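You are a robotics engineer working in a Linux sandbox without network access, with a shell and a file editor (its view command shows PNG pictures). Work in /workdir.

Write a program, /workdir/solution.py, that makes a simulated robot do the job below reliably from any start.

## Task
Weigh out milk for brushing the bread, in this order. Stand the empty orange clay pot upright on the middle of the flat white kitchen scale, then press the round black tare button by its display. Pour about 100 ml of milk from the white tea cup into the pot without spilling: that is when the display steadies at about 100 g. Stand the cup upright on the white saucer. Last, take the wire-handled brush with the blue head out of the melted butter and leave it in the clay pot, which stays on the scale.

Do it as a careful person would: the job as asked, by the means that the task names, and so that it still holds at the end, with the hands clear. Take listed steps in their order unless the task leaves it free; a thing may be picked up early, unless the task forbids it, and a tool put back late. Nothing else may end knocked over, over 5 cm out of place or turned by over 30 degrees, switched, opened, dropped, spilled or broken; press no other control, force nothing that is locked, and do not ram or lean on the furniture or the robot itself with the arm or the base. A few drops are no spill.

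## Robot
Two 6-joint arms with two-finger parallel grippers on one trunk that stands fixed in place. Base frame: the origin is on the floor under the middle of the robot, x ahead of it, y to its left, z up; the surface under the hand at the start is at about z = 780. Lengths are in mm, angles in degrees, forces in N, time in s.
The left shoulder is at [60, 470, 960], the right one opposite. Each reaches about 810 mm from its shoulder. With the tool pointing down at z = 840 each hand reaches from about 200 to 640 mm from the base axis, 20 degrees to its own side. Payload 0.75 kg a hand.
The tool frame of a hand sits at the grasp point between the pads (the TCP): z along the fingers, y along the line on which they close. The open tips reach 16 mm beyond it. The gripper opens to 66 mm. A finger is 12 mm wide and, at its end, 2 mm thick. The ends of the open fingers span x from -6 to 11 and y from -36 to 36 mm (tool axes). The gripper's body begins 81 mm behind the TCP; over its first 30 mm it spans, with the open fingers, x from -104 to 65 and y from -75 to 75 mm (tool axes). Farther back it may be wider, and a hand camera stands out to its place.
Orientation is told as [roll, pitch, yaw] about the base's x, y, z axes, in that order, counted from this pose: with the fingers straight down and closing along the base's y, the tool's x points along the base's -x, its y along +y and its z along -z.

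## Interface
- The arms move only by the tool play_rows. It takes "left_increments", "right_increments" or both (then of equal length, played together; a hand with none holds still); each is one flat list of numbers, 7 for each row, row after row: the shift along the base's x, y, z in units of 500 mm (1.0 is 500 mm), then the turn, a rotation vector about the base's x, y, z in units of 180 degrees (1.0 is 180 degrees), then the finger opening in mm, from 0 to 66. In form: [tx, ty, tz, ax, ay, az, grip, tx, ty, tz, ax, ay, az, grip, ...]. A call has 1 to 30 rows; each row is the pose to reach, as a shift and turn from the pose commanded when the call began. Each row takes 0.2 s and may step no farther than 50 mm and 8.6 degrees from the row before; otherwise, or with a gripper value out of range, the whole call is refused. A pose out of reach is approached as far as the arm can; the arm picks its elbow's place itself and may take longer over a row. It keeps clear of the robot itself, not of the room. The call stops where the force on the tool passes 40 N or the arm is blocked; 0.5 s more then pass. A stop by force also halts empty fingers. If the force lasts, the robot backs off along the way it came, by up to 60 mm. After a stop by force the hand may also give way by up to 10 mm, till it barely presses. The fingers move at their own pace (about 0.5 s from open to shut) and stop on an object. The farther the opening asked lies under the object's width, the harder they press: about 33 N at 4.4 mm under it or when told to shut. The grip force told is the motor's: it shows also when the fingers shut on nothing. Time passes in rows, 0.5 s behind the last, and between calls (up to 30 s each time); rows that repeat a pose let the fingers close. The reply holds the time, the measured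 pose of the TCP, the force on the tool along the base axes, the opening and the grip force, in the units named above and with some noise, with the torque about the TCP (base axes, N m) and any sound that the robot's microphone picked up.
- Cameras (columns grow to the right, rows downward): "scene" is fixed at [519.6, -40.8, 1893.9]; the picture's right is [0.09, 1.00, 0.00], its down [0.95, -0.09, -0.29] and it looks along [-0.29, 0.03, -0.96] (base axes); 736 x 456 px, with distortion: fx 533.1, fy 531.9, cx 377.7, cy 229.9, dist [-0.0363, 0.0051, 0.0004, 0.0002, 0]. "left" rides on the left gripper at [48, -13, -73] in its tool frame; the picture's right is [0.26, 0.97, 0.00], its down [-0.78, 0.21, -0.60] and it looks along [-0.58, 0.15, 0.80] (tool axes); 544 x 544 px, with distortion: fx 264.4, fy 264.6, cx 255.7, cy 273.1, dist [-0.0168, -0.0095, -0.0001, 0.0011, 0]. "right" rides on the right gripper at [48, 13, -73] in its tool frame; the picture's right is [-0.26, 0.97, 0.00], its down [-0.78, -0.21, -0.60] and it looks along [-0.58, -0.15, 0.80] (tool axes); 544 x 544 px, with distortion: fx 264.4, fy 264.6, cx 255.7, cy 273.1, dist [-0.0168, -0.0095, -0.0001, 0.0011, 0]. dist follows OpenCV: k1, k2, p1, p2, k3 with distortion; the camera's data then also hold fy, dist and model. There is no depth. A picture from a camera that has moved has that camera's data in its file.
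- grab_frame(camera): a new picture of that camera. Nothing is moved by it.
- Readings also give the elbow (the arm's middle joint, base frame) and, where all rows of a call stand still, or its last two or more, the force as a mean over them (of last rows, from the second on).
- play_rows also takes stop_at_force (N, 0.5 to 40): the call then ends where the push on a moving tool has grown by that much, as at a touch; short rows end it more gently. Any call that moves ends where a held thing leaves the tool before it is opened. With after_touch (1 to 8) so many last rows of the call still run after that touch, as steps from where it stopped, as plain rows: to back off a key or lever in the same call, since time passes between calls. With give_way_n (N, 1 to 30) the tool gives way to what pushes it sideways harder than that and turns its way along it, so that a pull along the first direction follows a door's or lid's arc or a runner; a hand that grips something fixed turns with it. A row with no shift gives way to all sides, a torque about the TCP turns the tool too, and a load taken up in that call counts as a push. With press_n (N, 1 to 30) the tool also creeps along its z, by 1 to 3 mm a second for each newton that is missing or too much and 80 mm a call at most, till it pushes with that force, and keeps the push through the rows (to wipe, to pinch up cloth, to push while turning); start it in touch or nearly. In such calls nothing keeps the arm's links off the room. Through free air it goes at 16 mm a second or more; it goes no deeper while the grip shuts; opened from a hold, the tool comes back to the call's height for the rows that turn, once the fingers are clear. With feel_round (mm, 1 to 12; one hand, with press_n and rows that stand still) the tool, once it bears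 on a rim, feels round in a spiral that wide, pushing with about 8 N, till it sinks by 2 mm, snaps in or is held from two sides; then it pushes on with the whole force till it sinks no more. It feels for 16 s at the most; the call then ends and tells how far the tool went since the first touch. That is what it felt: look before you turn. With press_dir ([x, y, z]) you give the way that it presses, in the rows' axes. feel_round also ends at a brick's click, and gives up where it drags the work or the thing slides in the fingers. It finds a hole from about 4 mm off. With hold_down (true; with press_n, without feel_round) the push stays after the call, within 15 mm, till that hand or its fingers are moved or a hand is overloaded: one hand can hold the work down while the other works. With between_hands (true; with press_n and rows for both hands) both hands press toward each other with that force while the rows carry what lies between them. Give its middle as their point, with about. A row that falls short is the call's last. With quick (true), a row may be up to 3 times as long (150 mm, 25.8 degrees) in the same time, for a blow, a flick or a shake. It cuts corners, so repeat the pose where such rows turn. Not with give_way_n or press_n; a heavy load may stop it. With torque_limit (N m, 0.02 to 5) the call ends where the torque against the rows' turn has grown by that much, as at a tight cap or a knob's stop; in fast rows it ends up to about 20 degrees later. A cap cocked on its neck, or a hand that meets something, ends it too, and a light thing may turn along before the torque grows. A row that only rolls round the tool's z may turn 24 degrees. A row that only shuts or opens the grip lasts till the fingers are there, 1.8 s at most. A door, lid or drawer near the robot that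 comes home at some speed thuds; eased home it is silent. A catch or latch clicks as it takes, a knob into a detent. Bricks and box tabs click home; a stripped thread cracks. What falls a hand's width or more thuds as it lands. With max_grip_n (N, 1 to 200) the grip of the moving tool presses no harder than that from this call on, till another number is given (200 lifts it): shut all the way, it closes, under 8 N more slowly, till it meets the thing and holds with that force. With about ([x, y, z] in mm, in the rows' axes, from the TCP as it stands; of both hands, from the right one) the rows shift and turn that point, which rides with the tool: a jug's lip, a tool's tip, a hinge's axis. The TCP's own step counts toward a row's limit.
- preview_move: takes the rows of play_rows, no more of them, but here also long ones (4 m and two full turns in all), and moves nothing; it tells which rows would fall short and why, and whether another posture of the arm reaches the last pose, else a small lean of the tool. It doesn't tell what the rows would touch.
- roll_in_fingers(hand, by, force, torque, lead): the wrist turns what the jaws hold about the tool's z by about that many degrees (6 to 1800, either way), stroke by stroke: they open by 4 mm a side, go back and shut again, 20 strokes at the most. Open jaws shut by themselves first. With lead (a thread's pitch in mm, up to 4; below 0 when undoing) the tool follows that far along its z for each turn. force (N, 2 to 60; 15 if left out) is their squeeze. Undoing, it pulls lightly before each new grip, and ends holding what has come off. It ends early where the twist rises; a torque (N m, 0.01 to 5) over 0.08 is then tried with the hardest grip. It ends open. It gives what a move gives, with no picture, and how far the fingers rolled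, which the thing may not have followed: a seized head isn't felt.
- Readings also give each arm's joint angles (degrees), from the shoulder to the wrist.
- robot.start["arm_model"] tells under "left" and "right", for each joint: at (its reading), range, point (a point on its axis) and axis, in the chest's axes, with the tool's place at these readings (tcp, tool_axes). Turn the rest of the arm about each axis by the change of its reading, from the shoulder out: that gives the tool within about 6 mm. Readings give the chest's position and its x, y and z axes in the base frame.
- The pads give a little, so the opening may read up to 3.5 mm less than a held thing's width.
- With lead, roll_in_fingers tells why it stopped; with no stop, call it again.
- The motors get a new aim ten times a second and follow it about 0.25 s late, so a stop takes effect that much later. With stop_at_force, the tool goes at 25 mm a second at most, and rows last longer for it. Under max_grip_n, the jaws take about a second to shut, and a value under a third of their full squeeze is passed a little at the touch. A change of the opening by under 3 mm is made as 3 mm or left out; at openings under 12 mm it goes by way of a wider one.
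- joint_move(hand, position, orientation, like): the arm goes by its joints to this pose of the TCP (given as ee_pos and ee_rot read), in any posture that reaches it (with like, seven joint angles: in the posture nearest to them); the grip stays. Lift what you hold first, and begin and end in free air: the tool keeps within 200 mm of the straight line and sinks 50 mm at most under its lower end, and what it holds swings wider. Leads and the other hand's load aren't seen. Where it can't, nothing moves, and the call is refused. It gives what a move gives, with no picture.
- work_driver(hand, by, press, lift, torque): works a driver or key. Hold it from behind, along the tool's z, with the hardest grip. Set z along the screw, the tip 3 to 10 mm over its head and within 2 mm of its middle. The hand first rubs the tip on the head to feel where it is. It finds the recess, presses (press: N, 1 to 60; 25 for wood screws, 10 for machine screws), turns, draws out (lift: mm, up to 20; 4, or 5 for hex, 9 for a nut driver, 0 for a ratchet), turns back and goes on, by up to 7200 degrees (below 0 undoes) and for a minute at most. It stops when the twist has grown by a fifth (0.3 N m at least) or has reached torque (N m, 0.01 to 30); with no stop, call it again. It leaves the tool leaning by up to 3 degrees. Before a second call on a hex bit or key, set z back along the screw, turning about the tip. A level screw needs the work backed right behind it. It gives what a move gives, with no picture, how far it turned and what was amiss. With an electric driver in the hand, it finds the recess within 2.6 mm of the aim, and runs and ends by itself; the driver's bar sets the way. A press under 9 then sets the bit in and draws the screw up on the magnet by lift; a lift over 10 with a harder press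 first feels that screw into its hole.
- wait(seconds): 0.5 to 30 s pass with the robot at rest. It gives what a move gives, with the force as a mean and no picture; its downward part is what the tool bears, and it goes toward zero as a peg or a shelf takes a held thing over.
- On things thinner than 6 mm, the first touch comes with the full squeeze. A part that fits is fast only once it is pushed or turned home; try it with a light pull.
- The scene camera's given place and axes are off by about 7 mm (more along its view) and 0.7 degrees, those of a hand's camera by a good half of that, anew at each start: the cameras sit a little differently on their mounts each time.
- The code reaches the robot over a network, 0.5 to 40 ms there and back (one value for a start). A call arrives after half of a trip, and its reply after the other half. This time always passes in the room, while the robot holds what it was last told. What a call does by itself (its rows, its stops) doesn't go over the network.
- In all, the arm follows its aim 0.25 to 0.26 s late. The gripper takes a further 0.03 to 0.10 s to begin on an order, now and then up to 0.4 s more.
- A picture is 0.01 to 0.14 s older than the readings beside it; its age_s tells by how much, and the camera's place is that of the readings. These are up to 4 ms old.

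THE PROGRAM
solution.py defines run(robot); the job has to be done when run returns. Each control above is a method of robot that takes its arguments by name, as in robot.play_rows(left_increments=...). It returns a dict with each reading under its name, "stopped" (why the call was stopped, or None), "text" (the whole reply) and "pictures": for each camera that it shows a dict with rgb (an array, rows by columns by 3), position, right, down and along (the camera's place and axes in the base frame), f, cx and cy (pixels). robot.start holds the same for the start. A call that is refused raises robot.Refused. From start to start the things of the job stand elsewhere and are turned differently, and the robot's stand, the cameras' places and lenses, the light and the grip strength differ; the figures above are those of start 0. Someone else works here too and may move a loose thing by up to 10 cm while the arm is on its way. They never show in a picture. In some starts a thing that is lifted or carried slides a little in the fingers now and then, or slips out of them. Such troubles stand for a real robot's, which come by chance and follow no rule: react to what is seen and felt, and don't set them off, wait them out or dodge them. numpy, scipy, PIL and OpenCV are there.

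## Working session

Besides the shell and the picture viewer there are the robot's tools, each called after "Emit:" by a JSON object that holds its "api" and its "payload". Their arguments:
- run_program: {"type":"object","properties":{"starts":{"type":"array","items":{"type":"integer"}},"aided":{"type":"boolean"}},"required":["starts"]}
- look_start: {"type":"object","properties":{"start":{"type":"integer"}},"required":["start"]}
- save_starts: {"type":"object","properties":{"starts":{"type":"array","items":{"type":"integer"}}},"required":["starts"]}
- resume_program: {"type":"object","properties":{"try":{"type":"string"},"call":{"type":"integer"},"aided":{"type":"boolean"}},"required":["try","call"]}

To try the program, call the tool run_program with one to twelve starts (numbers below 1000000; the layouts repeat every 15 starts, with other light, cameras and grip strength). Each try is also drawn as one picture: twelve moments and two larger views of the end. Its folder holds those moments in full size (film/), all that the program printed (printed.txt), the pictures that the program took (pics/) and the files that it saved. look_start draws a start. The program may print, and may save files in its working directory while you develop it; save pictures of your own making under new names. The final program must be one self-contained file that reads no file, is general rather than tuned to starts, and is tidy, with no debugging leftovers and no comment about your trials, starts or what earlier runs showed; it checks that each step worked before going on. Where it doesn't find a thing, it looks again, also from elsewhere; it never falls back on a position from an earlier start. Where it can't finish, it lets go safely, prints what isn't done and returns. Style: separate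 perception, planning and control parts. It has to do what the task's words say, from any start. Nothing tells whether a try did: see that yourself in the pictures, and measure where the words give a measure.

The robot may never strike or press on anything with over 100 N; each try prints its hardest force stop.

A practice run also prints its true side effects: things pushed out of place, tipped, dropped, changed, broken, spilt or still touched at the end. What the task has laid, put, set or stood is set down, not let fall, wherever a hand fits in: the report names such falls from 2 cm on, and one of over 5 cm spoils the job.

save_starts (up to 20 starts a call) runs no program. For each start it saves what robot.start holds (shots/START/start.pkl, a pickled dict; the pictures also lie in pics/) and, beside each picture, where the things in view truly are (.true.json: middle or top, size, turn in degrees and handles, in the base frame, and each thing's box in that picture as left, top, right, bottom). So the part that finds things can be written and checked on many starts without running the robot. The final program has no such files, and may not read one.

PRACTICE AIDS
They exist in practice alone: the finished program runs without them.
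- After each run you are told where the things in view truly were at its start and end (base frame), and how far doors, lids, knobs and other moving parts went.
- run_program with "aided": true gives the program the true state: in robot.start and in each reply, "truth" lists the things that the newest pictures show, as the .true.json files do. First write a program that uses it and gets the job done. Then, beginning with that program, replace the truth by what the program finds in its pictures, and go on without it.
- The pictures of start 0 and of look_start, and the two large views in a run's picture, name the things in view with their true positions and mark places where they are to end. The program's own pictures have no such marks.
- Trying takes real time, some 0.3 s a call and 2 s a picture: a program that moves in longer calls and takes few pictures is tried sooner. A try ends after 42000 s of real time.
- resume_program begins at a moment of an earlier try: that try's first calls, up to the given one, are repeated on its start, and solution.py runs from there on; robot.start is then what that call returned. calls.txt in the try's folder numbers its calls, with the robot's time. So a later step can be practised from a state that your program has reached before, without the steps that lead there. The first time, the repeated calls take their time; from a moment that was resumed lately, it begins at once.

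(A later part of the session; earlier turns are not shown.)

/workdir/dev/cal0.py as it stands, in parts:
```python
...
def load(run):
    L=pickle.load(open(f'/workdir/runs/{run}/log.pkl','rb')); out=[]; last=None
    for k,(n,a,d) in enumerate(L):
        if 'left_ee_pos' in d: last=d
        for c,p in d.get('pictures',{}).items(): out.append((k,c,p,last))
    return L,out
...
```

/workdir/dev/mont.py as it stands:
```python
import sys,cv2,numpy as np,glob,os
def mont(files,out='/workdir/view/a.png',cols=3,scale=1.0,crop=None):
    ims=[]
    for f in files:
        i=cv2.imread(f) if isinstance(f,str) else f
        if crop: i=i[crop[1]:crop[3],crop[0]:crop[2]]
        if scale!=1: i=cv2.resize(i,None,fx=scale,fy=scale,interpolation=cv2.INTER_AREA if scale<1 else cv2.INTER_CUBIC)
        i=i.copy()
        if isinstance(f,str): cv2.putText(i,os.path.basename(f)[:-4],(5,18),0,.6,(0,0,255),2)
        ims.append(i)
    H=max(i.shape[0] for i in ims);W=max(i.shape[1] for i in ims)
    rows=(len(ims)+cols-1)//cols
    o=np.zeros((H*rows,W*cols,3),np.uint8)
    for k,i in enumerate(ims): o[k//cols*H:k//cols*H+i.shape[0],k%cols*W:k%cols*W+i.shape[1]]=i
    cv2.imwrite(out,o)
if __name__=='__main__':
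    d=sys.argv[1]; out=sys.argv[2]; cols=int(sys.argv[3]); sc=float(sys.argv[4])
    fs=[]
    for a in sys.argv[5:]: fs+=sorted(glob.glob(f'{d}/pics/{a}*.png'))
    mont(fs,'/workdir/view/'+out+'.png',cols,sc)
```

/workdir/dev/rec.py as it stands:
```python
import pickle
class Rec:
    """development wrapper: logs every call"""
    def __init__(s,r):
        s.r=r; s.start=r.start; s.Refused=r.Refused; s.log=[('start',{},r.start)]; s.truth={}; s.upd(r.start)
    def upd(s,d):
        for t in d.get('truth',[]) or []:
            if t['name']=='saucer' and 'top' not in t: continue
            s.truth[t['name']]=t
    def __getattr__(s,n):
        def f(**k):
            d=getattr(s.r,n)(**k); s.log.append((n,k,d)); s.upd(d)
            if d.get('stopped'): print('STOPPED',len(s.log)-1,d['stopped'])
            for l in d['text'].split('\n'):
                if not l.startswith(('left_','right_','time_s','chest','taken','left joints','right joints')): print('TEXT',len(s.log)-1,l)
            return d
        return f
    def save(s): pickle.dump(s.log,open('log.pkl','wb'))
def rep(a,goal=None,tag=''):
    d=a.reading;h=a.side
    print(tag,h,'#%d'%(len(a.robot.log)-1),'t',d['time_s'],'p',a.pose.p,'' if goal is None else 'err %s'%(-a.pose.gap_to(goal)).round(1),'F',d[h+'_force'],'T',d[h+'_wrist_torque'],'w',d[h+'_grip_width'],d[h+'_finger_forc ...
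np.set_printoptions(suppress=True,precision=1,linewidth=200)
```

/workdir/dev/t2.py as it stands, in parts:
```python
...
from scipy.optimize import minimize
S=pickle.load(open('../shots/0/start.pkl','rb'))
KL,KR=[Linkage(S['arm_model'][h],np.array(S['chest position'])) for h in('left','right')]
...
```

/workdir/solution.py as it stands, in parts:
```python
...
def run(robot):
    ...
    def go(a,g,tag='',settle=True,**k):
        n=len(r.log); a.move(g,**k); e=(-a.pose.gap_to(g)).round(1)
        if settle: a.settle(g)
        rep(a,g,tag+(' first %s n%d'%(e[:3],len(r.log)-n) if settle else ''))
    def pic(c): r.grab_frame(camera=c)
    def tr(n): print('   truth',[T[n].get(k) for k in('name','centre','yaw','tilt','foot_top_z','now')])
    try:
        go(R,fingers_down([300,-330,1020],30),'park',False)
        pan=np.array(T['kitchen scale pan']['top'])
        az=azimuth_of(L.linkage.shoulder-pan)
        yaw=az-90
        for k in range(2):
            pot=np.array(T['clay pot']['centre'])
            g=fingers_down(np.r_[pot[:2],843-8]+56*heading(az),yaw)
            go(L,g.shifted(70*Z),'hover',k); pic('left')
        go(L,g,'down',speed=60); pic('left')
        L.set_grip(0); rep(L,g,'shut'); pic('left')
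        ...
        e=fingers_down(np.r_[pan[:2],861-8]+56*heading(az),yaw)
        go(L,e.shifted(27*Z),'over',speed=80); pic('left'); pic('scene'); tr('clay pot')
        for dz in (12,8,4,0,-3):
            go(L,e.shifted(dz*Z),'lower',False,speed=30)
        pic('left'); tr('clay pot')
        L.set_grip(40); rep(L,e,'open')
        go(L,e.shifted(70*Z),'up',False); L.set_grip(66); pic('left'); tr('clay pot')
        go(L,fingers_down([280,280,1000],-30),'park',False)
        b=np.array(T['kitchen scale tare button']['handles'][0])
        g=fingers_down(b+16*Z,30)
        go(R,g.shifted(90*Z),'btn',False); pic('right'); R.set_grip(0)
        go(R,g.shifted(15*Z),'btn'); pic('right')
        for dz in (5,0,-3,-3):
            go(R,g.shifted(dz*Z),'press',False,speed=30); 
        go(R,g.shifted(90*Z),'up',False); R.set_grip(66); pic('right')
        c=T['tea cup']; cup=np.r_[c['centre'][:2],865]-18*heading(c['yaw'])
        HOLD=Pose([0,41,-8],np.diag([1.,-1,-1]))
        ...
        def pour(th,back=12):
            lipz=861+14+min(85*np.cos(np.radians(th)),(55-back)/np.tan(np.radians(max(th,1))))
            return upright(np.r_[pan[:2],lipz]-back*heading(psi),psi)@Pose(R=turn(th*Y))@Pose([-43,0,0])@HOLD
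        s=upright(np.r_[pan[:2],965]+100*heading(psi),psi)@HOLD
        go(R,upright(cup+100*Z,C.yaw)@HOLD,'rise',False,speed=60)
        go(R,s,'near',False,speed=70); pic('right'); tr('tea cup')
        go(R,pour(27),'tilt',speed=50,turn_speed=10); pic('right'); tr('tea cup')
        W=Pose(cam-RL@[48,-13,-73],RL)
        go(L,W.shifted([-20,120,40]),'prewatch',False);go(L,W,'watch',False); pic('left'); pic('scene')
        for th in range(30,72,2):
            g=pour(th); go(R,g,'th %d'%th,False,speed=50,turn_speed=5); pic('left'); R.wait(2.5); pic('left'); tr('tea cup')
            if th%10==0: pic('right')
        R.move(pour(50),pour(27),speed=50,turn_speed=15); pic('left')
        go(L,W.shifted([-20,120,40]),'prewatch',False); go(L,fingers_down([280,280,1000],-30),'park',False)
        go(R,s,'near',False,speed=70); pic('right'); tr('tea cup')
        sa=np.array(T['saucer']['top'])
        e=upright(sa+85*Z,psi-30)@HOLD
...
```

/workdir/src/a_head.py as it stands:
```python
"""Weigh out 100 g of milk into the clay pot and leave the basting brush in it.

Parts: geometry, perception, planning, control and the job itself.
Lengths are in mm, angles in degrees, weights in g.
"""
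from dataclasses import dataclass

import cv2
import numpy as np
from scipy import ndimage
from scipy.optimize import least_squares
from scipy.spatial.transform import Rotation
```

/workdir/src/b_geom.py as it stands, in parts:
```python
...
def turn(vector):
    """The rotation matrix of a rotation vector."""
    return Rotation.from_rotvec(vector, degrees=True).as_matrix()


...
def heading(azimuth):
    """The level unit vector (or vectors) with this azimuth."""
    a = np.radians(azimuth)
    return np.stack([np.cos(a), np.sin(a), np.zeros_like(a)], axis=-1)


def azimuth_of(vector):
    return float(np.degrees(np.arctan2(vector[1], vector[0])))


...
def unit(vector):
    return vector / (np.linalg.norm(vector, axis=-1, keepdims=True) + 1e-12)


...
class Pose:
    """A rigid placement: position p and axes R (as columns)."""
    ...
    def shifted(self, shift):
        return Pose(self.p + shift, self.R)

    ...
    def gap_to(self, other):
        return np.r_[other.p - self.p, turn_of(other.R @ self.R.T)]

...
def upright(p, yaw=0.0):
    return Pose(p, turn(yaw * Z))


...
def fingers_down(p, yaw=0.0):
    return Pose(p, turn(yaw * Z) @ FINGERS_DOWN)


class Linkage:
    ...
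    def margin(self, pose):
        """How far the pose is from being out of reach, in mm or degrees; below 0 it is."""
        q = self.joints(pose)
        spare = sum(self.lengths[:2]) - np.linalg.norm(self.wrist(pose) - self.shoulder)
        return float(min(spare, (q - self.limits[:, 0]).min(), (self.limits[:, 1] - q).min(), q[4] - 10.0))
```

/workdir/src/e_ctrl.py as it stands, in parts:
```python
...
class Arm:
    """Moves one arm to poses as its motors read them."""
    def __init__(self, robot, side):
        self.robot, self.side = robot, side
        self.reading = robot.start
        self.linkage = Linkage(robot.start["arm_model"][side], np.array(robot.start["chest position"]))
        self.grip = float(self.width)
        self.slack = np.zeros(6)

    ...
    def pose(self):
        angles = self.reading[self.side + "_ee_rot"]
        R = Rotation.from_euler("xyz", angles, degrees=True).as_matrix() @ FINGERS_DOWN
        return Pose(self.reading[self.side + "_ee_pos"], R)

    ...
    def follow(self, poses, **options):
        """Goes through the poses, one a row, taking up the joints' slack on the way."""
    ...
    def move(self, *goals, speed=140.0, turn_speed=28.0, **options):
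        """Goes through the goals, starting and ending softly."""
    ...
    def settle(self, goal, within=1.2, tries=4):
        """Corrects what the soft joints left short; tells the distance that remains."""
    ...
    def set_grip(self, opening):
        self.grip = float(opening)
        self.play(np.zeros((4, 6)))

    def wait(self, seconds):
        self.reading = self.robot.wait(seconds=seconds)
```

```bash
cd /workdir && cat > dev/e3.py <<'E'
np.set_printoptions(suppress=True,precision=1,linewidth=200)
def run(robot):
    r=Rec(robot); L=Arm(r,'left'); R=Arm(r,'right'); T=r.truth
    def go(a,g,tag='',settle=True,say=False,**k):
        n=len(r.log)
        for t in range(3):
            try:
                a.move(g,**k); e=(-a.pose.gap_to(g)).round(1)
                if settle: a.settle(g)
                break
            except Halted as h: rep(a,g,tag+' HALT'); e=np.zeros(6)
        if say: rep(a,g,tag+(' first %s n%d'%(e[:3],len(r.log)-n) if settle else ''))
    def pic(c): r.grab_frame(camera=c)
    def tr(n): print('   truth',[T[n].get(k) for k in('name','centre','yaw','tilt','foot_top_z')])
    try:
        go(R,fingers_down([300,-330,1020],30),'park',False)
        pan=np.array(T['kitchen scale pan']['top'])
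        az=azimuth_of(L.linkage.shoulder-pan)
        yaw=az-90
        for k in range(2):
            pot=np.array(T['clay pot']['centre'])
            g=fingers_down(np.r_[pot[:2],843-15]+56*heading(az),yaw)
            go(L,g.shifted(70*Z),'hover',k); pic('left')
        go(L,g,'down',speed=60); pic('left')
        L.set_grip(0); rep(L,g,'shut'); pic('left')
        go(L,g.shifted(45*Z),'lift',speed=50); pic('left'); tr('clay pot')
        e=fingers_down(np.r_[pan[:2],861-15]+56*heading(az),yaw)
        go(L,e.shifted(27*Z),'over',speed=80); pic('left'); tr('clay pot')
        for dz in (8,4,0,-3):
            go(L,e.shifted(dz*Z),'lower',False,speed=30)
        pic('left'); tr('clay pot')
        L.set_grip(40)
        go(L,e.shifted(70*Z),'up',False); L.set_grip(66); pic('left'); tr('clay pot')
        go(L,fingers_down([280,280,1000],-30),'park',False)
        b=np.array(T['kitchen scale tare button']['handles'][0])
        g=fingers_down(b+16*Z,30)
        go(R,g.shifted(90*Z),'btn',False); pic('right'); R.set_grip(0)
        go(R,g.shifted(15*Z),'btn'); pic('right')
        for dz in (5,0,-3,-3):
            go(R,g.shifted(dz*Z),'press',False,speed=30); 
        go(R,g.shifted(90*Z),'up',False); R.set_grip(66); pic('right')
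        HOLD=Pose([0,41,-15],turn(10*Y)@np.diag([1.,-1,-1]))
        for k in range(2):
            c=T['tea cup']; cup=np.r_[c['centre'][:2],865]-18*heading(c['yaw'])
            h=max(range(150,281,10),key=lambda h:min(R.linkage.margin(upright(cup,c['yaw']-h)@HOLD),30)-abs(h-200)*.05)
            C=upright(cup,c['yaw']-h); g=C@HOLD
            go(R,g.shifted(70*Z),'hover',k); pic('right')
        print('h',h)
        go(R,g,'down',speed=60); pic('right')
        R.set_grip(0); rep(R,g,'shut'); pic('right')
        go(R,g.shifted(30*Z),'lift',speed=50,say=1); pic('right'); tr('tea cup')
        disp=b+[-53,0,-3]
        d=unit(np.array([.6,.1,-.8])); xx=np.array([-.7,-.5,-.6]); xx=unit(xx-d*(xx@d))
        RL=np.c_[xx,np.cross(d,xx),d]; cam=disp+[-178,5,138]
        psi=257
        def pour(th,back=8):
            lipz=861+16+min(85*np.cos(np.radians(th)),(55-back)/np.tan(np.radians(max(th,1))))+max(th-58,0)*1.5
            return upright(np.r_[pan[:2],lipz]-back*heading(psi),psi)@Pose(R=turn(th*Y))@Pose([-43,0,0])@HOLD
        s=upright(np.r_[pan[:2],965]+100*heading(psi),psi)@HOLD
        go(R,upright(cup+100*Z,C.yaw)@HOLD,'rise',False,speed=60)
        go(R,s,'near',False,speed=70,say=1); pic('right'); tr('tea cup')
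        go(R,pour(30).shifted(60*heading(psi)),'tilt',False,speed=50,turn_speed=10,say=1)
        go(R,pour(36),'tilt',speed=50,turn_speed=10,say=1); pic('right'); tr('tea cup')
        W=Pose(cam-RL@[48,-13,-73],RL)
        go(L,W.shifted([-20,120,40]),'prewatch',False);go(L,W,'watch',False); pic('left'); pic('scene')
        print('POUR at',len(r.log))
        for th in range(38,72,2):
            g=pour(th); go(R,g,'th %d'%th,False,speed=50,turn_speed=5,say=1); pic('left'); R.wait(1); pic('left'); R.wait(1.5); pic('left'); tr('tea cup')
            if th%10==0: pic('right')
        R.move(pour(50),pour(36),speed=50,turn_speed=15); pic('left'); R.wait(2); pic('left')
        go(L,W.shifted([-20,120,40]),'prewatch',False); go(L,fingers_down([280,280,1000],-30),'park',False)
        go(R,pour(30).shifted(60*heading(psi)),'tilt',False,speed=50,turn_speed=10)
        go(R,s,'near',False,speed=70); pic('right'); tr('tea cup')
        sa=np.array(T['saucer']['top'])
        e=upright(sa+85*Z,psi-30)@HOLD
        go(R,e.shifted(50*Z),'saucer',speed=80); pic('right')
        for dz in (12,8,4,0,-3):
            go(R,e.shifted(dz*Z),'lower',False,speed=30,say=1)
        pic('right'); tr('tea cup')
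        R.set_grip(40); go(R,e.shifted(100*Z),'up',False); R.set_grip(66); pic('right'); tr('tea cup')
    finally: r.save()
E
cat src/a_head.py src/b_geom.py src/e_ctrl.py dev/rec.py dev/e3.py > solution.py
```

```text
(no output)
```

Emit:
{"api": "run_program", "payload": {"starts": [0], "aided": true}}

```text
start 0: the program ran to its end; ended at 270 s after 214 calls; force stops 0; side effects: spilled 14 ml or g; something was spilt; picture: runs/005_start0/film.png
truly, at the start (base frame, mm): clay pot middle [272.0, 298.0, 812.0], turned -71.0 degrees; kitchen scale pan top [360.0, 18.0, 798.0], turned 0.0 degrees; kitchen scale tare button middle [415.0, -86.0, 799.0], slid to -0.0 (shut 0.0, open 2.0); tea cup middle [322.0, -221.0, 823.0], turned -83.0 degrees; saucer top [377.0, -440.0, 784.0], turned 20.0 degrees; basting brush middle [509.0, 250.0, 831.0], turned 44.0 degrees; kitchen scale middle [360.0, 0.0, 789.0], turned 0.0 degrees; melted butter bowl middle [480.0, 220.0, 802.0], turned -90.0 degrees; bell pepper strip middle [504.0, 58.0, 811.0], turned 83.0 degrees; bell pepper strip middle [513.0, 36.0, 805.0], turned -47.0 degrees; bell pepper strip middle [511.0, 63.0, 803.0], turned -111.0 degrees; bell pepper strip middle [512.0, 75.0, 808.0], turned 56.0 degrees; bell pepper strip middle [518.0, 57.0, 805.0], turned 66.0 degrees; bell pepper strip middle [521.0, 46.0, 800.0], turned 109.0 degrees; bell pepper strip middle [532.0, 62.0, 809.0], turned -106.0 degrees; bell pepper strip middle [536.0, 42.0, 801.0], turned 20.0 degrees
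truly, at the end (base frame, mm): clay pot middle [361.0, 20.0, 830.0], turned -69.0 degrees; kitchen scale pan top [360.0, 18.0, 798.0], turned 0.0 degrees; kitchen scale tare button middle [415.0, -86.0, 799.0], slid to -0.0 (shut 0.0, open 2.0); tea cup middle [391.0, -429.0, 827.0], turned 47.0 degrees; saucer top [377.0, -440.0, 784.0], turned 20.0 degrees; basting brush middle [509.0, 250.0, 831.0], turned 44.0 degrees; saucer middle [377.0, -440.0, 788.0], turned 20.0 degrees; bread slice middle [626.0, -376.0, 813.0]; bread slice middle [644.0, -358.0, 800.0]; melted butter bowl middle [480.0, 220.0, 802.0], turned -90.0 degrees; serving board middle [664.0, -344.0, 788.0], turned -61.0 degrees; sweetcorn bowl middle [555.0, -206.0, 799.0], turned -90.0 degrees; kitchen scale middle [360.0, 0.0, 789.0], turned 0.0 degrees; bell pepper strip middle [511.0, 63.0, 802.0], turned -110.0 degrees; bell pepper strip middle [539.0, 76.0, 804.0], turned -175.0 degrees; bell pepper bowl middle [535.0, 54.0, 799.0], turned -90.0 degrees
truly, parts that move: kitchen scale tare button slides from 0 (shut) to 2 (open) mm: -0 at the start, -0 to 1.4 on the way, -0 at the end
8.0]]
th 58 right #146 t 188.7 p [410.5  51.9 937. ] err [0.8 0.7 2.1 0.3 0.  0.1] F [2.4, 1.8, 2.6] T [-0.28, -0.18, 0.07] w 3.0 32.9
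   truth ['tea cup', [391.0, 93.0, 939.0], 76.0, 60, [864.0, 1013.0]]
th 60 right #152 t 194.0 p [409.   50.8 936.4] err [-0.5  0.6 -0.5 -0.  -0.1  0.2] F [4.9, 6.9, -5.3] T [-0.13, -0.09, -0.14] w 3.0 32.5
   truth ['tea cup', [390.0, 92.0, 941.0], 76.0, 62, [866.0, 1015.0]]
th 62 right #159 t 199.4 p [409.9  49.6 938.6] err [ 0.6  0.5 -0.3 -0.1 -0.1 -0.5] F [6.8, 9.6, -3.2] T [-0.5, -0.2, -0.23] w 3.0 32.6
   truth ['tea cup', [392.0, 91.0, 944.0], 76.0, 64, [870.0, 1018.0]]
th 64 right #165 t 204.9 p [408.5  49.2 943.2] err [-0.5  1.1  2.2  0.2 -0.4  0.2] F [1.5, 3.3, 3.0] T [-0.5, -0.15, -0.16] w 3.0 32.8
   truth ['tea cup', [391.0, 89.0, 949.0], 76.0, 66, [876.0, 1023.0]]
th 66 right #171 t 210.2 p [409.5  47.2 944.1] err [ 0.7  0.2  1.  -0.1  0.  -0.2] F [1.7, 2.6, 2.7] T [-0.5, -0.13, -0.14] w 3.0 32.8
   truth ['tea cup', [393.0, 88.0, 952.0], 75.0, 68, [879.0, 1025.0]]
th 68 right #177 t 215.7 p [407.8  47.4 948.2] err [-0.7  1.6  3.   0.1 -0.   0.3] F [2.3, 4.2, 2.5] T [-0.51, -0.12, -0.17] w 3.0 32.9
   truth ['tea cup', [391.0, 87.0, 957.0], 76.0, 70, [885.0, 1029.0]]
th 70 right #183 t 221.1 p [409.7  44.2 948.8] err [ 1.5 -0.4  1.4  0.3 -0.1 -0.2] F [2.2, 2.1, 3.5] T [-0.51, -0.05, -0.16] w 3.0 33.4
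   truth ['tea cup', [394.0, 84.0, 959.0], 76.0, 72, [888.0, 1031.0]]
   truth ['tea cup', [342.0, -70.0, 921.0], 78.0, 1, [877.0, 965.0]]
lower right #205 t 257.8 p [ 406.1 -469.6  866.7] err [-0.9 -1.6  0.7 -0.1 -0.   0.1] F [1.9, 0.9, 5.0] T [-0.12, 0.28, 0.13] w 3.0 32.9
lower right #206 t 259.3 p [ 406.8 -468.7  862.4] err [-0.2 -0.7  0.4  0.1  0.   0.2] F [1.4, -0.6, 5.0] T [-0.11, 0.27, 0.11] w 3.0 32.9
lower right #207 t 260.8 p [ 407.9 -468.1  860. ] err [ 0.9 -0.1  2.   0.  -0.4 -0.4] F [3.6, -3.6, 7.4] T [0.24, 0.44, 0.05] w 3.0 32.8
lower right #208 t 262.6 p [ 408.9 -468.   859.1] err [ 1.9 -0.   5.1 -0.  -0.8 -0. ] F [-4.7, -2.3, 16.3] T [0.24, 0.57, 0.1] w 3.0 32.2
lower right #209 t 264.3 p [ 410.7 -468.5  858.6] err [ 3.7 -0.5  7.6 -0.2 -1.2 -0.1] F [-6.7, -4.0, 27.2] T [0.15, 0.81, 0.19] w 3.2 33.3
   truth ['tea cup', [392.0, -430.0, 827.0], 47.0, 2, [783.0, 871.0]]
TEXT 211 right hand out of reach, approached as far as the arm can: row 1 (row 1: the arm can't take that pose from this posture; short by 0.0 mm and 3.0 degrees)
   truth ['tea cup', [391.0, -429.0, 827.0], 47.0, 0, [784.0, 869.0]]
```

```bash
cd /workdir && head -40 runs/005_start0/printed.txt | cut -c1-200; ls runs/005_start0/pics | grep png | tr '\n' ' '
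```

```text
shut left #13 t 20.1 p [241.4 344.8 827.8] err [ 0.4  0.1 -0.2 -0.1 -0.3  0. ] F [1.1, -0.5, 6.2] T [-0.01, 0.07, 0.06] w 4.0 33.3
   truth ['clay pot', [272.0, 301.0, 858.0], -70.0, 0, [826.0, 890.0]]
   truth ['clay pot', [359.0, 21.0, 853.0], -70.0, 1, [820.0, 886.0]]
   truth ['clay pot', [361.0, 20.0, 831.0], -70.0, 2, [797.0, 865.0]]
   truth ['clay pot', [361.0, 20.0, 830.0], -69.0, 0, [798.0, 861.0]]
TEXT 45 heard: click
h 180
shut right #61 t 94.4 p [ 280.  -208.7  850.3] err [ 0.9 -0.6  0.3 -0.1 -0.  -0.4] F [5.0, 8.6, 1.8] T [-0.43, -0.2, 0.08] w 3.6 33.2
lift first [ -2.6  -2.7 -10.7] n5 right #67 t 102.4 p [ 278.4 -208.   881. ] err [-0.7  0.1  1.   0.3  0.2  0.3] F [-0.7, -1.3, -3.0] T [0.28, -0.04, 0.0] w 3.2 33.4
   truth ['tea cup', [316.0, -220.0, 850.0], -83.0, 5, [803.0, 897.0]]
near right #71 t 113.6 p [376.9 -88.6 948.1] err [-0.6  0.1 -1.9 -0.4  2.3  0.4] F [-12.3, -11.9, -5.2] T [-0.17, -0.22, 0.03] w 3.2 33.1
   truth ['tea cup', [340.0, -66.0, 924.0], 78.0, 2, [879.0, 969.0]]
tilt right #73 t 118.2 p [399.1   2.5 957.6] err [ 0.8  0.8 -1.5 -0.1 -0.1  0.2] F [2.1, 1.6, 4.2] T [-0.42, 0.03, 0.21] w 3.2 33.5
tilt first [-0.7 -1.8 -6.6] n5 right #78 t 126.7 p [412.9  58.2 952.1] err [ 1.3 -0.9 -2.7 -0.4  0.2 -0.3] F [4.5, 3.7, -6.9] T [-0.03, -0.09, 0.0] w 3.0 32.9
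   truth ['tea cup', [387.0, 95.0, 938.0], 76.0, 37, [867.0, 1009.0]]
POUR at 84
th 38 right #84 t 135.2 p [411.4  60.2 949.8] err [-0.   1.6 -2.  -0.2 -0.   0.3] F [14.8, 17.7, -5.4] T [-0.4, 0.0, 0.25] w 3.2 32.7
   truth ['tea cup', [386.0, 97.0, 938.0], 77.0, 39, [865.0, 1010.0]]
th 40 right #90 t 140.6 p [410.6  59.  944.1] err [-0.7  0.9 -5.1 -0.1  0.3  0. ] F [17.2, 19.4, -5.8] T [-0.36, -0.01, 0.28] w 3.2 32.8
   truth ['tea cup', [386.0, 97.0, 934.0], 76.0, 41, [861.0, 1007.0]]
th 42 right #97 t 146.1 p [410.4  59.2 945.9] err [-0.8  1.7 -0.9 -0.  -0.2  0.2] F [16.6, 19.6, -7.6] T [-0.37, 0.0, 0.31] w 3.2 32.9
   truth ['tea cup', [386.0, 97.0, 936.0], 76.0, 44, [863.0, 1010.0]]
th 44 right #103 t 151.6 p [411.9  56.1 944.8] err [ 0.8 -0.8  0.   0.4 -0.1 -0.4] F [13.9, 17.7, -9.4] T [-0.17, -0.39, -0.16] w 3.2 33.4
   truth ['tea cup', [389.0, 96.0, 938.0], 76.0, 46, [864.0, 1012.0]]
th 46 right #109 t 156.8 p [411.1  55.4 943.8] err [ 0.2 -0.8  0.9  0.1 -0.  -0.1] F [6.3, 8.3, -5.9] T [-0.06, -0.31, -0.32] w 3.2 33.4
   truth ['tea cup', [388.0, 95.0, 938.0], 76.0, 48, [863.0, 1012.0]]
th 48 right #115 t 162.1 p [410.7  55.  942.2] err [-0.  -0.5  1.  -0.1 -0.2 -0.1] F [7.9, 9.2, -5.2] T [-0.24, -0.19, 0.14] w 3.0 32.8
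   truth ['tea cup', [388.0, 95.0, 937.0], 76.0, 50, [862.0, 1012.0]]
th 50 right #121 t 167.6 p [410.2  55.8 944.4] err [-0.4  1.1  4.7  0.1 -0.2  0.1] F [8.3, 8.4, -2.8] T [-0.22, -0.13, 0.24] w 3.0 32.9
   truth ['tea cup', [388.0, 96.0, 940.0], 76.0, 52, [865.0, 1015.0]]
th 52 right #128 t 172.9 p [410.   54.8 942.3] err [-0.4  0.9  3.9  0.6 -0.4 -0.1] F [4.7, 6.4, -0.8] T [-0.34, -0.35, -0.25] w 3.0 32.8
   truth ['tea cup', [389.0, 96.0, 940.0], 76.0, 54, [865.0, 1015.0]]
th 54 right #134 t 178.2 p [410.6  52.9 942.6] err [ 0.4 -0.1  5.5  0.5 -0.6  0.1] F [3.4, 5.1, 0.8] T [-0.37, -0.28, -0.26] w 3.0 33.2
   truth ['tea cup', [390.0, 94.0, 942.0], 76.0, 57, [866.0, 1017.0]]
th 56 right #140 t 183.4 p [411.1  52.8 943.3] err [ 1.1  0.7  7.3  0.2 -0.3 -0.3] F [0.8, 1.9, 3.9] T [-0.42, -0.32, -0.23] w 3.0 32.9
   truth ['tea cup', [391.0, 94.0, 943.0], 76.0, 58, [868.0, 1018.0]]
th 58 right #146 t 188.7 p [410.5  51.9 937. ] err [0.8 0.7 2.1 0.3 0.  0.1] F [2.4, 1.8, 2.6] T [-0.28, -0.18, 0.07] w 3.0 32.9
   truth ['tea cup', [391.0, 93.0, 939.0], 76.0, 60, [864.0, 1013.0]]
th 60 right #152 t 194.0 p [409.   50.8 936.4] err [-0.5  0.6 -0.5 -0.  -0.1  0.2] F [4.9, 6.9, -5.3] T [-0.13, -0.09, -0.14] w 3.0 32.5
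   truth ['tea cup', [390.0, 92.0, 941.0], 76.0, 62, [866.0, 1015.0]]
000_left.png 000_right.png 000_scene.png 004_left.png 007_left.png 015_left.png 017_left.png 021_left.png 029_left.png 035_left.png 040_left.png 044_right.png 053_right.png 062_right.png 065_right.png 068_right.png 076_right.png 078_right.png 085_right.png 091_right.png 099_right.png 103_left.png 104_scene.png 106_left.png 108_left.png 110_left.png 113_left.png 115_left.png 117_left.png 118_right.png 120_left.png 122_left.png 125_left.png 127_left.png 129_left.png 131_left.png 133_left.png 136_left.png 138_left.png 140_left.png 142_left.png 144_left.png 147_left.png 149_left.png 151_left.png 152_right.png 154_left.png 156_left.png 158_left.png 161_left.png 163_left.png 165_left.png 167_left.png 169_left.png 172_left.png 174_left.png 176_left.png 178_left.png 180_left.png 182_left.png 185_left.png 186_right.png 188_left.png 190_left.png 192_left.png 194_left.png 196_left.png 199_left.png 201_left.png 203_left.png 205_left.png 207_left.png 209_left.png 211_left.png 214_left.png 216_left.png 218_left.png 219_right.png 221_left.png 223_left.png 229_right.png 236_right.png 243_right.png 247_right.png 
```

View /workdir/runs/005_start0/film.png

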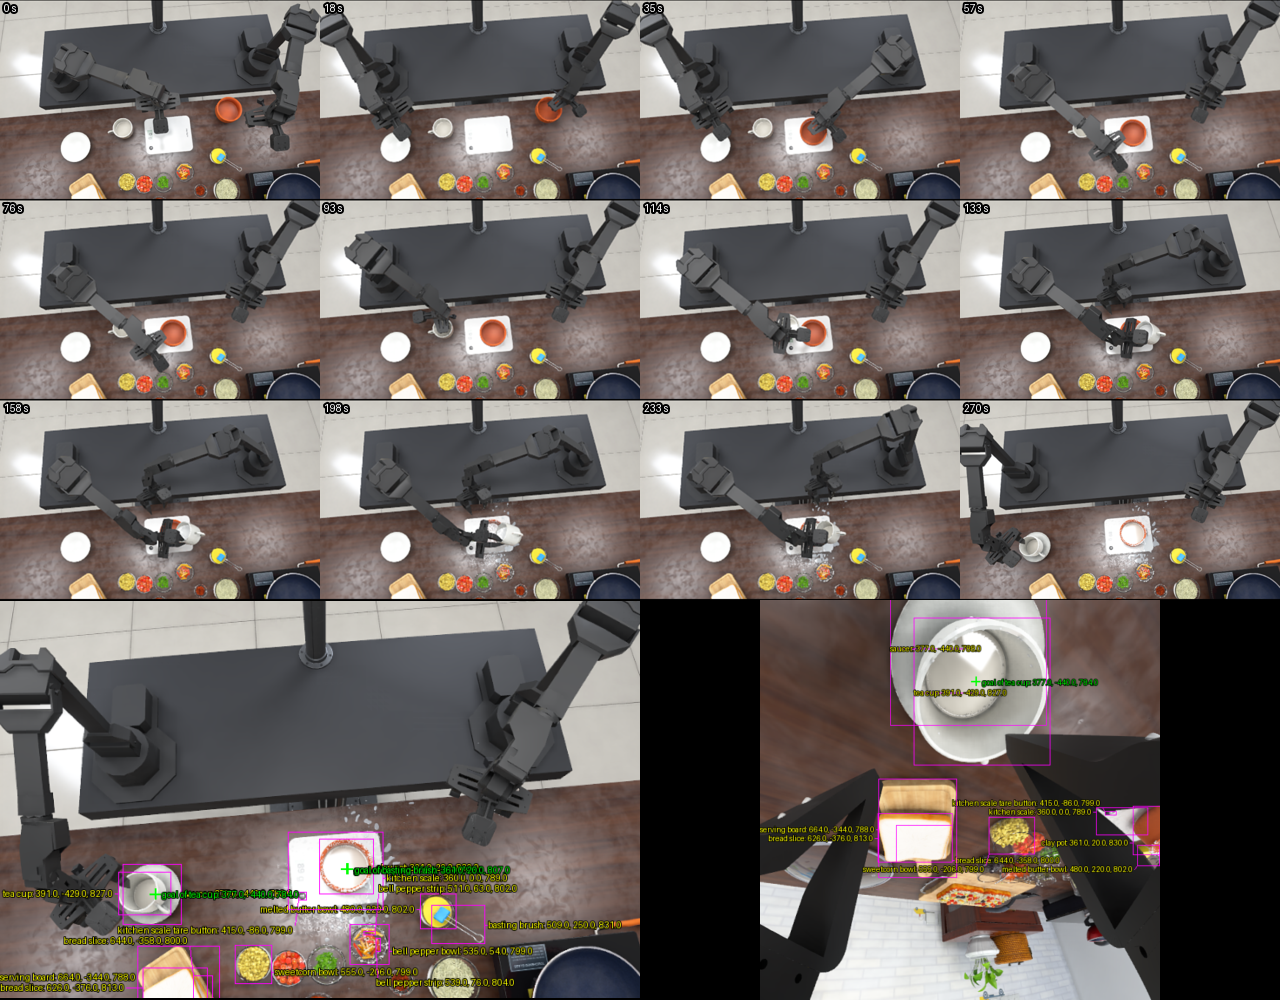

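```bash
cd /workdir && python3 - <<'E'
import sys; sys.path.insert(0,'dev')
from mont import mont
import glob
fs=[f for f in sorted(glob.glob('runs/005_start0/pics/*left.png')) if int(f.split('/')[-1][:3])>=103]
print(len(fs))
mont(fs[6:30],'view/a.png',6,.8,crop=(100,0,480,300))
mont(fs[30:],'view/b.png',6,.8,crop=(100,0,480,300))
E
```

```text
54
```

View /workdir/view/a.png

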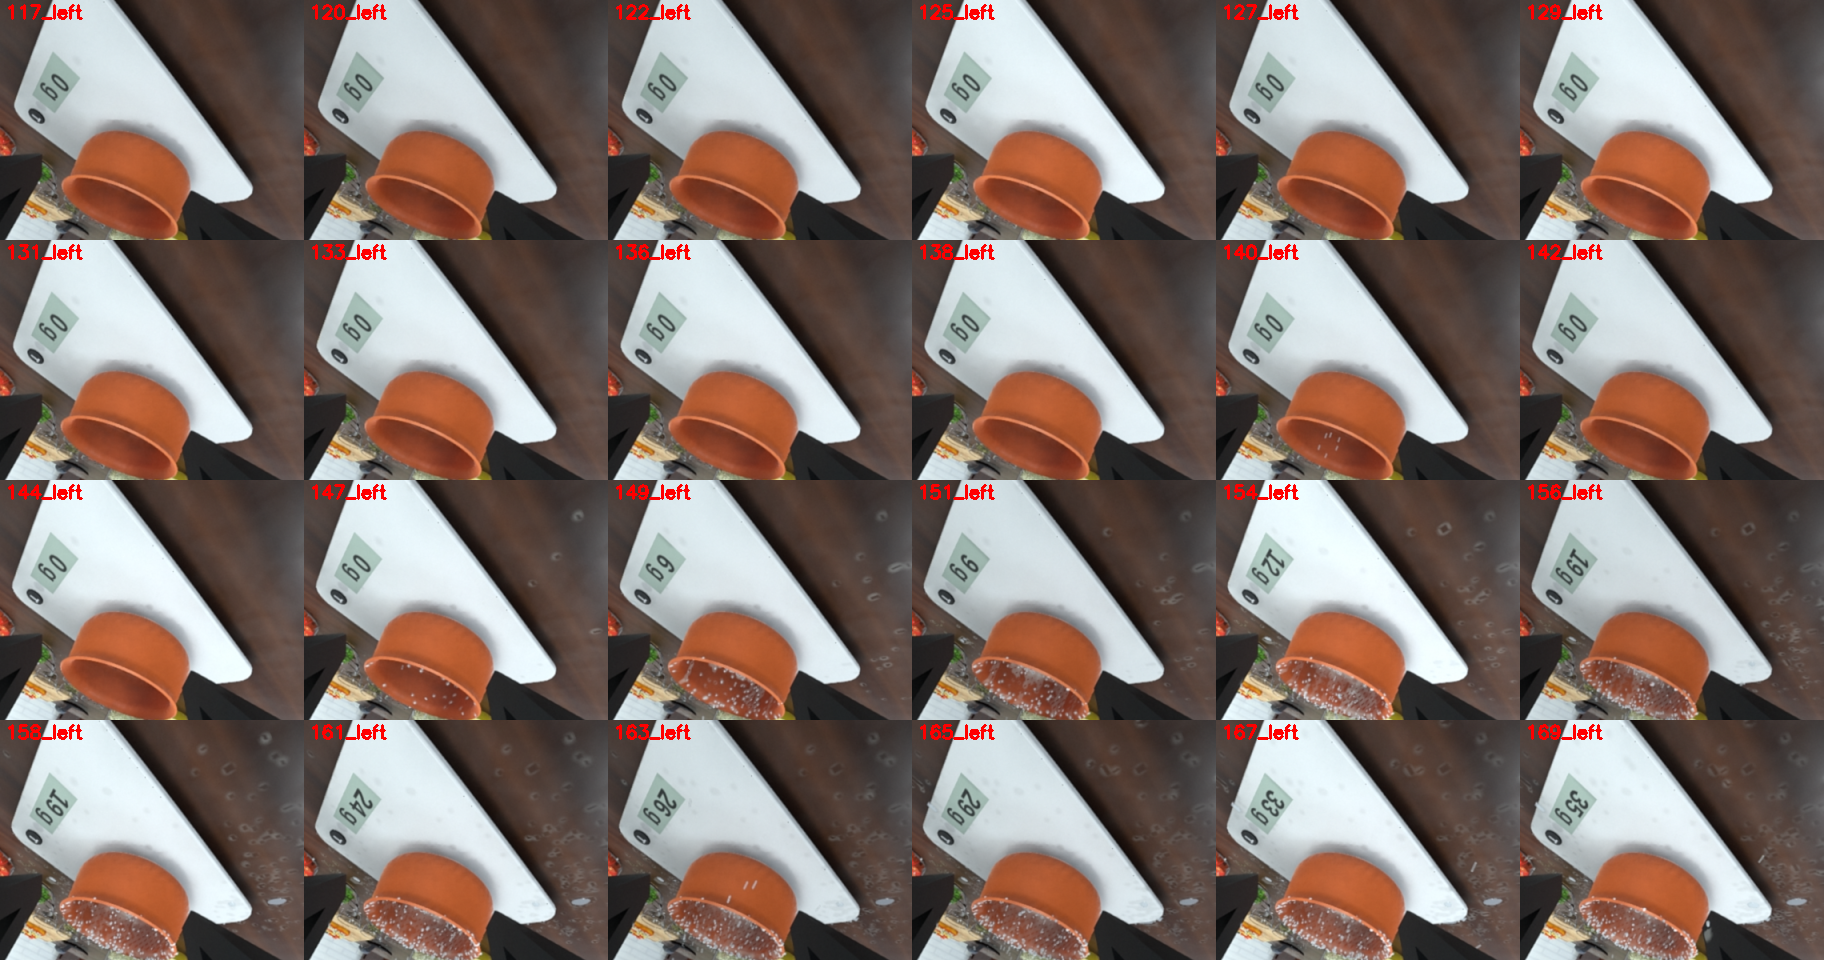

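View /workdir/view/b.png

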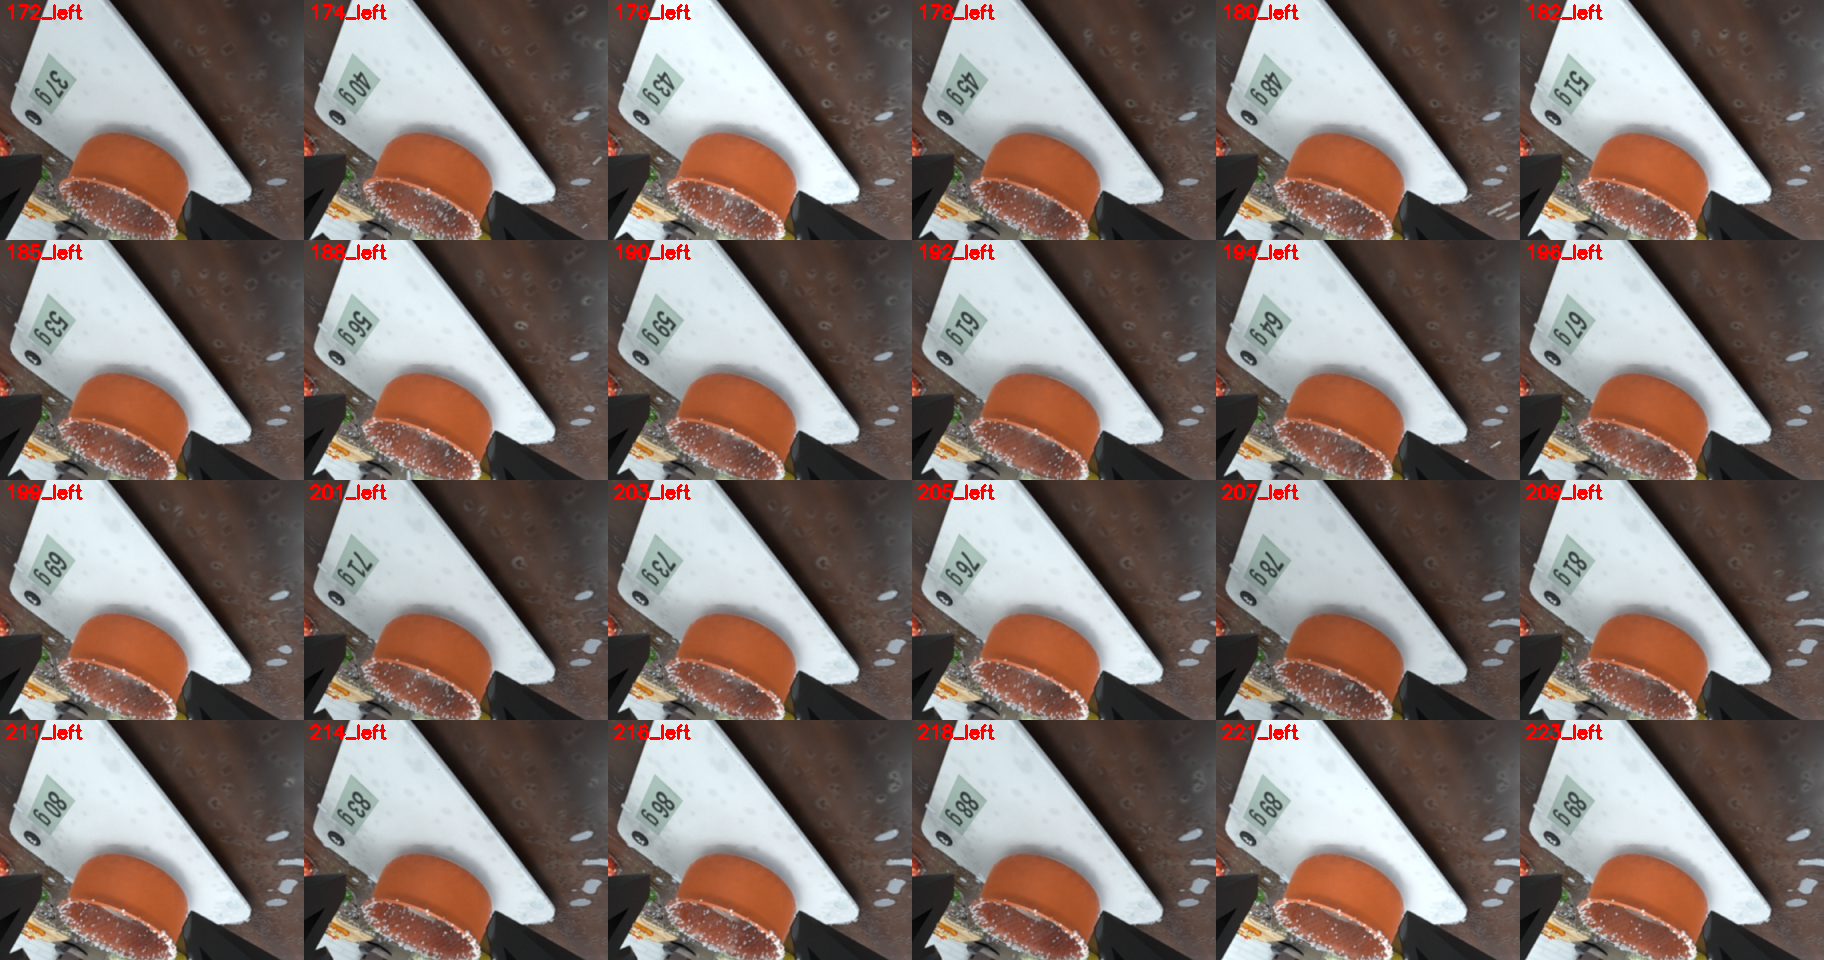

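```bash
cd /workdir && python3 dev/mont.py runs/005_start0 a 3 1.2 149_left 163_left 180_left 118_right 186_right 219_right; ls runs/005_start0/film
```

```text
00_0s.png
01_18s.png
02_35s.png
03_57s.png
04_76s.png
05_93s.png
06_114s.png
07_133s.png
08_158s.png
09_198s.png
10_233s.png
11_270s.png
```

View /workdir/view/a.png

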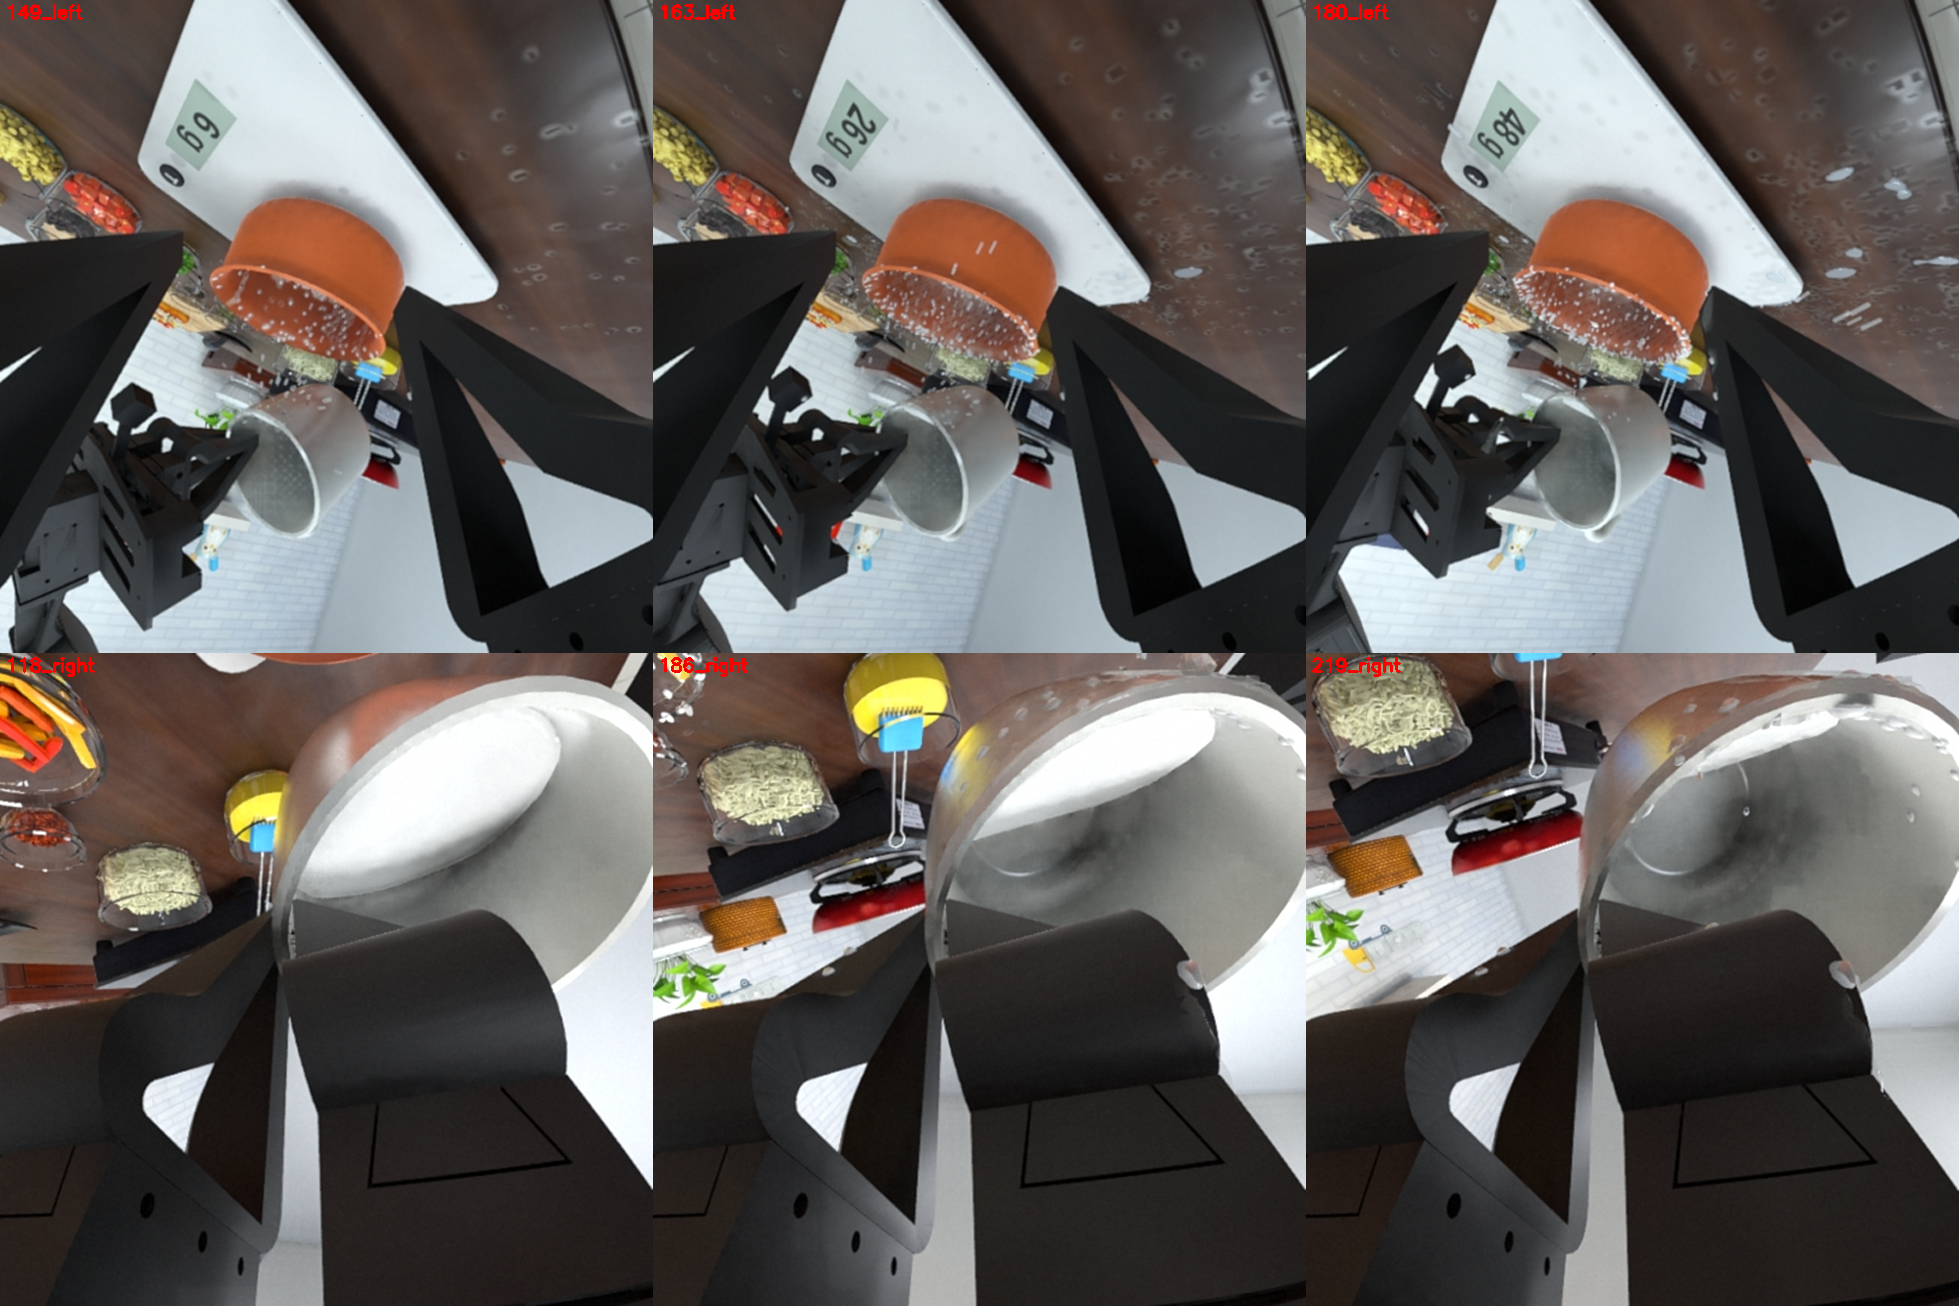

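```bash
cd /workdir && sed -n 76,88p runs/005_start0/calls.txt | cut -c1-150; python3 - <<'E'
import pickle,pprint
d=pickle.load(open('shots/0/start.pkl','rb'))
open('dev/model.py','w').write('ARM_MODEL='+repr(d['arm_model'])+'\n')
E
python3 - <<'E'
import re
s=open('/workdir/dev/rec.py').read()
s=s.replace("s.r=r; s.start=r.start;","s.r=r; s.start=dict(r.start); s.start.setdefault('arm_model',ARM_MODEL); s.start.update({} if 'left_ee_pos' in s.start else r.wait(seconds=.5));")
open('/workdir/dev/rec.py','w').write(s)
E
cat > dev/e4.py <<'E'
np.set_printoptions(suppress=True,precision=1,linewidth=200)
def run(robot):
    r=Rec(robot); L=Arm(r,'left'); R=Arm(r,'right'); T=r.truth; R.grip=0.
    def pic(c): r.grab_frame(camera=c)
    def lip():
        c=T['tea cup']; t=np.radians(c['tilt']); h=heading(c['yaw']); hd=np.cos(t)*h+np.sin(t)*Z; up=-np.sin(t)*h+np.cos(t)*Z
        p=np.array(c['centre'])-(17.7+43)*hd+42.5*up
        print('t',R.reading['time_s'],'lip',p-[361,20,861],'tilt',c['tilt'])
    try:
        HOLD=Pose([0,41,-15],turn(10*Y)@np.diag([1.,-1,-1])); psi=257; pan=np.array([352,20,0.])
        def pour(th):
            lipz=861+GAP+min(85*np.cos(np.radians(th)),(55-BACK)/np.tan(np.radians(max(th,1))))+max(th-58,0)*RISE
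            return upright(np.r_[pan[:2],lipz]-BACK*heading(psi),psi)@Pose(R=turn(th*Y))@Pose([-43,0,0])@HOLD
        R.move(pour(42),turn_speed=6,speed=30); R.settle(pour(42)); pic('left'); lip()
        for a,b,n,w in PLAN:
            if n: R.follow([pour(t) for t in np.linspace(a,b,n+1)[1:]])
            pic('left'); lip()
            if w: R.wait(w); pic('left')
        R.move(pour(40),speed=50,turn_speed=20); R.wait(2); pic('left'); pic('scene')
    finally: r.save()
E
mk(){ cat src/a_head.py src/b_geom.py src/e_ctrl.py dev/model.py dev/rec.py $1 > solution.py; echo "$2" >> solution.py; }
mk dev/e4.py "GAP=16;BACK=8;RISE=1.5;PLAN=[(42,56,8,0),(56,68,8,1)]"
```

```text
76 123.7 s play_rows
77 125.2 s play_rows
78 126.7 s play_rows
79 126.7 s grab_frame
80 130.9 s play_rows
81 133.2 s play_rows
82 133.2 s grab_frame
83 133.2 s grab_frame
84 135.2 s play_rows
85 135.2 s grab_frame
86 136.7 s wait
87 136.7 s grab_frame
88 138.7 s wait
```

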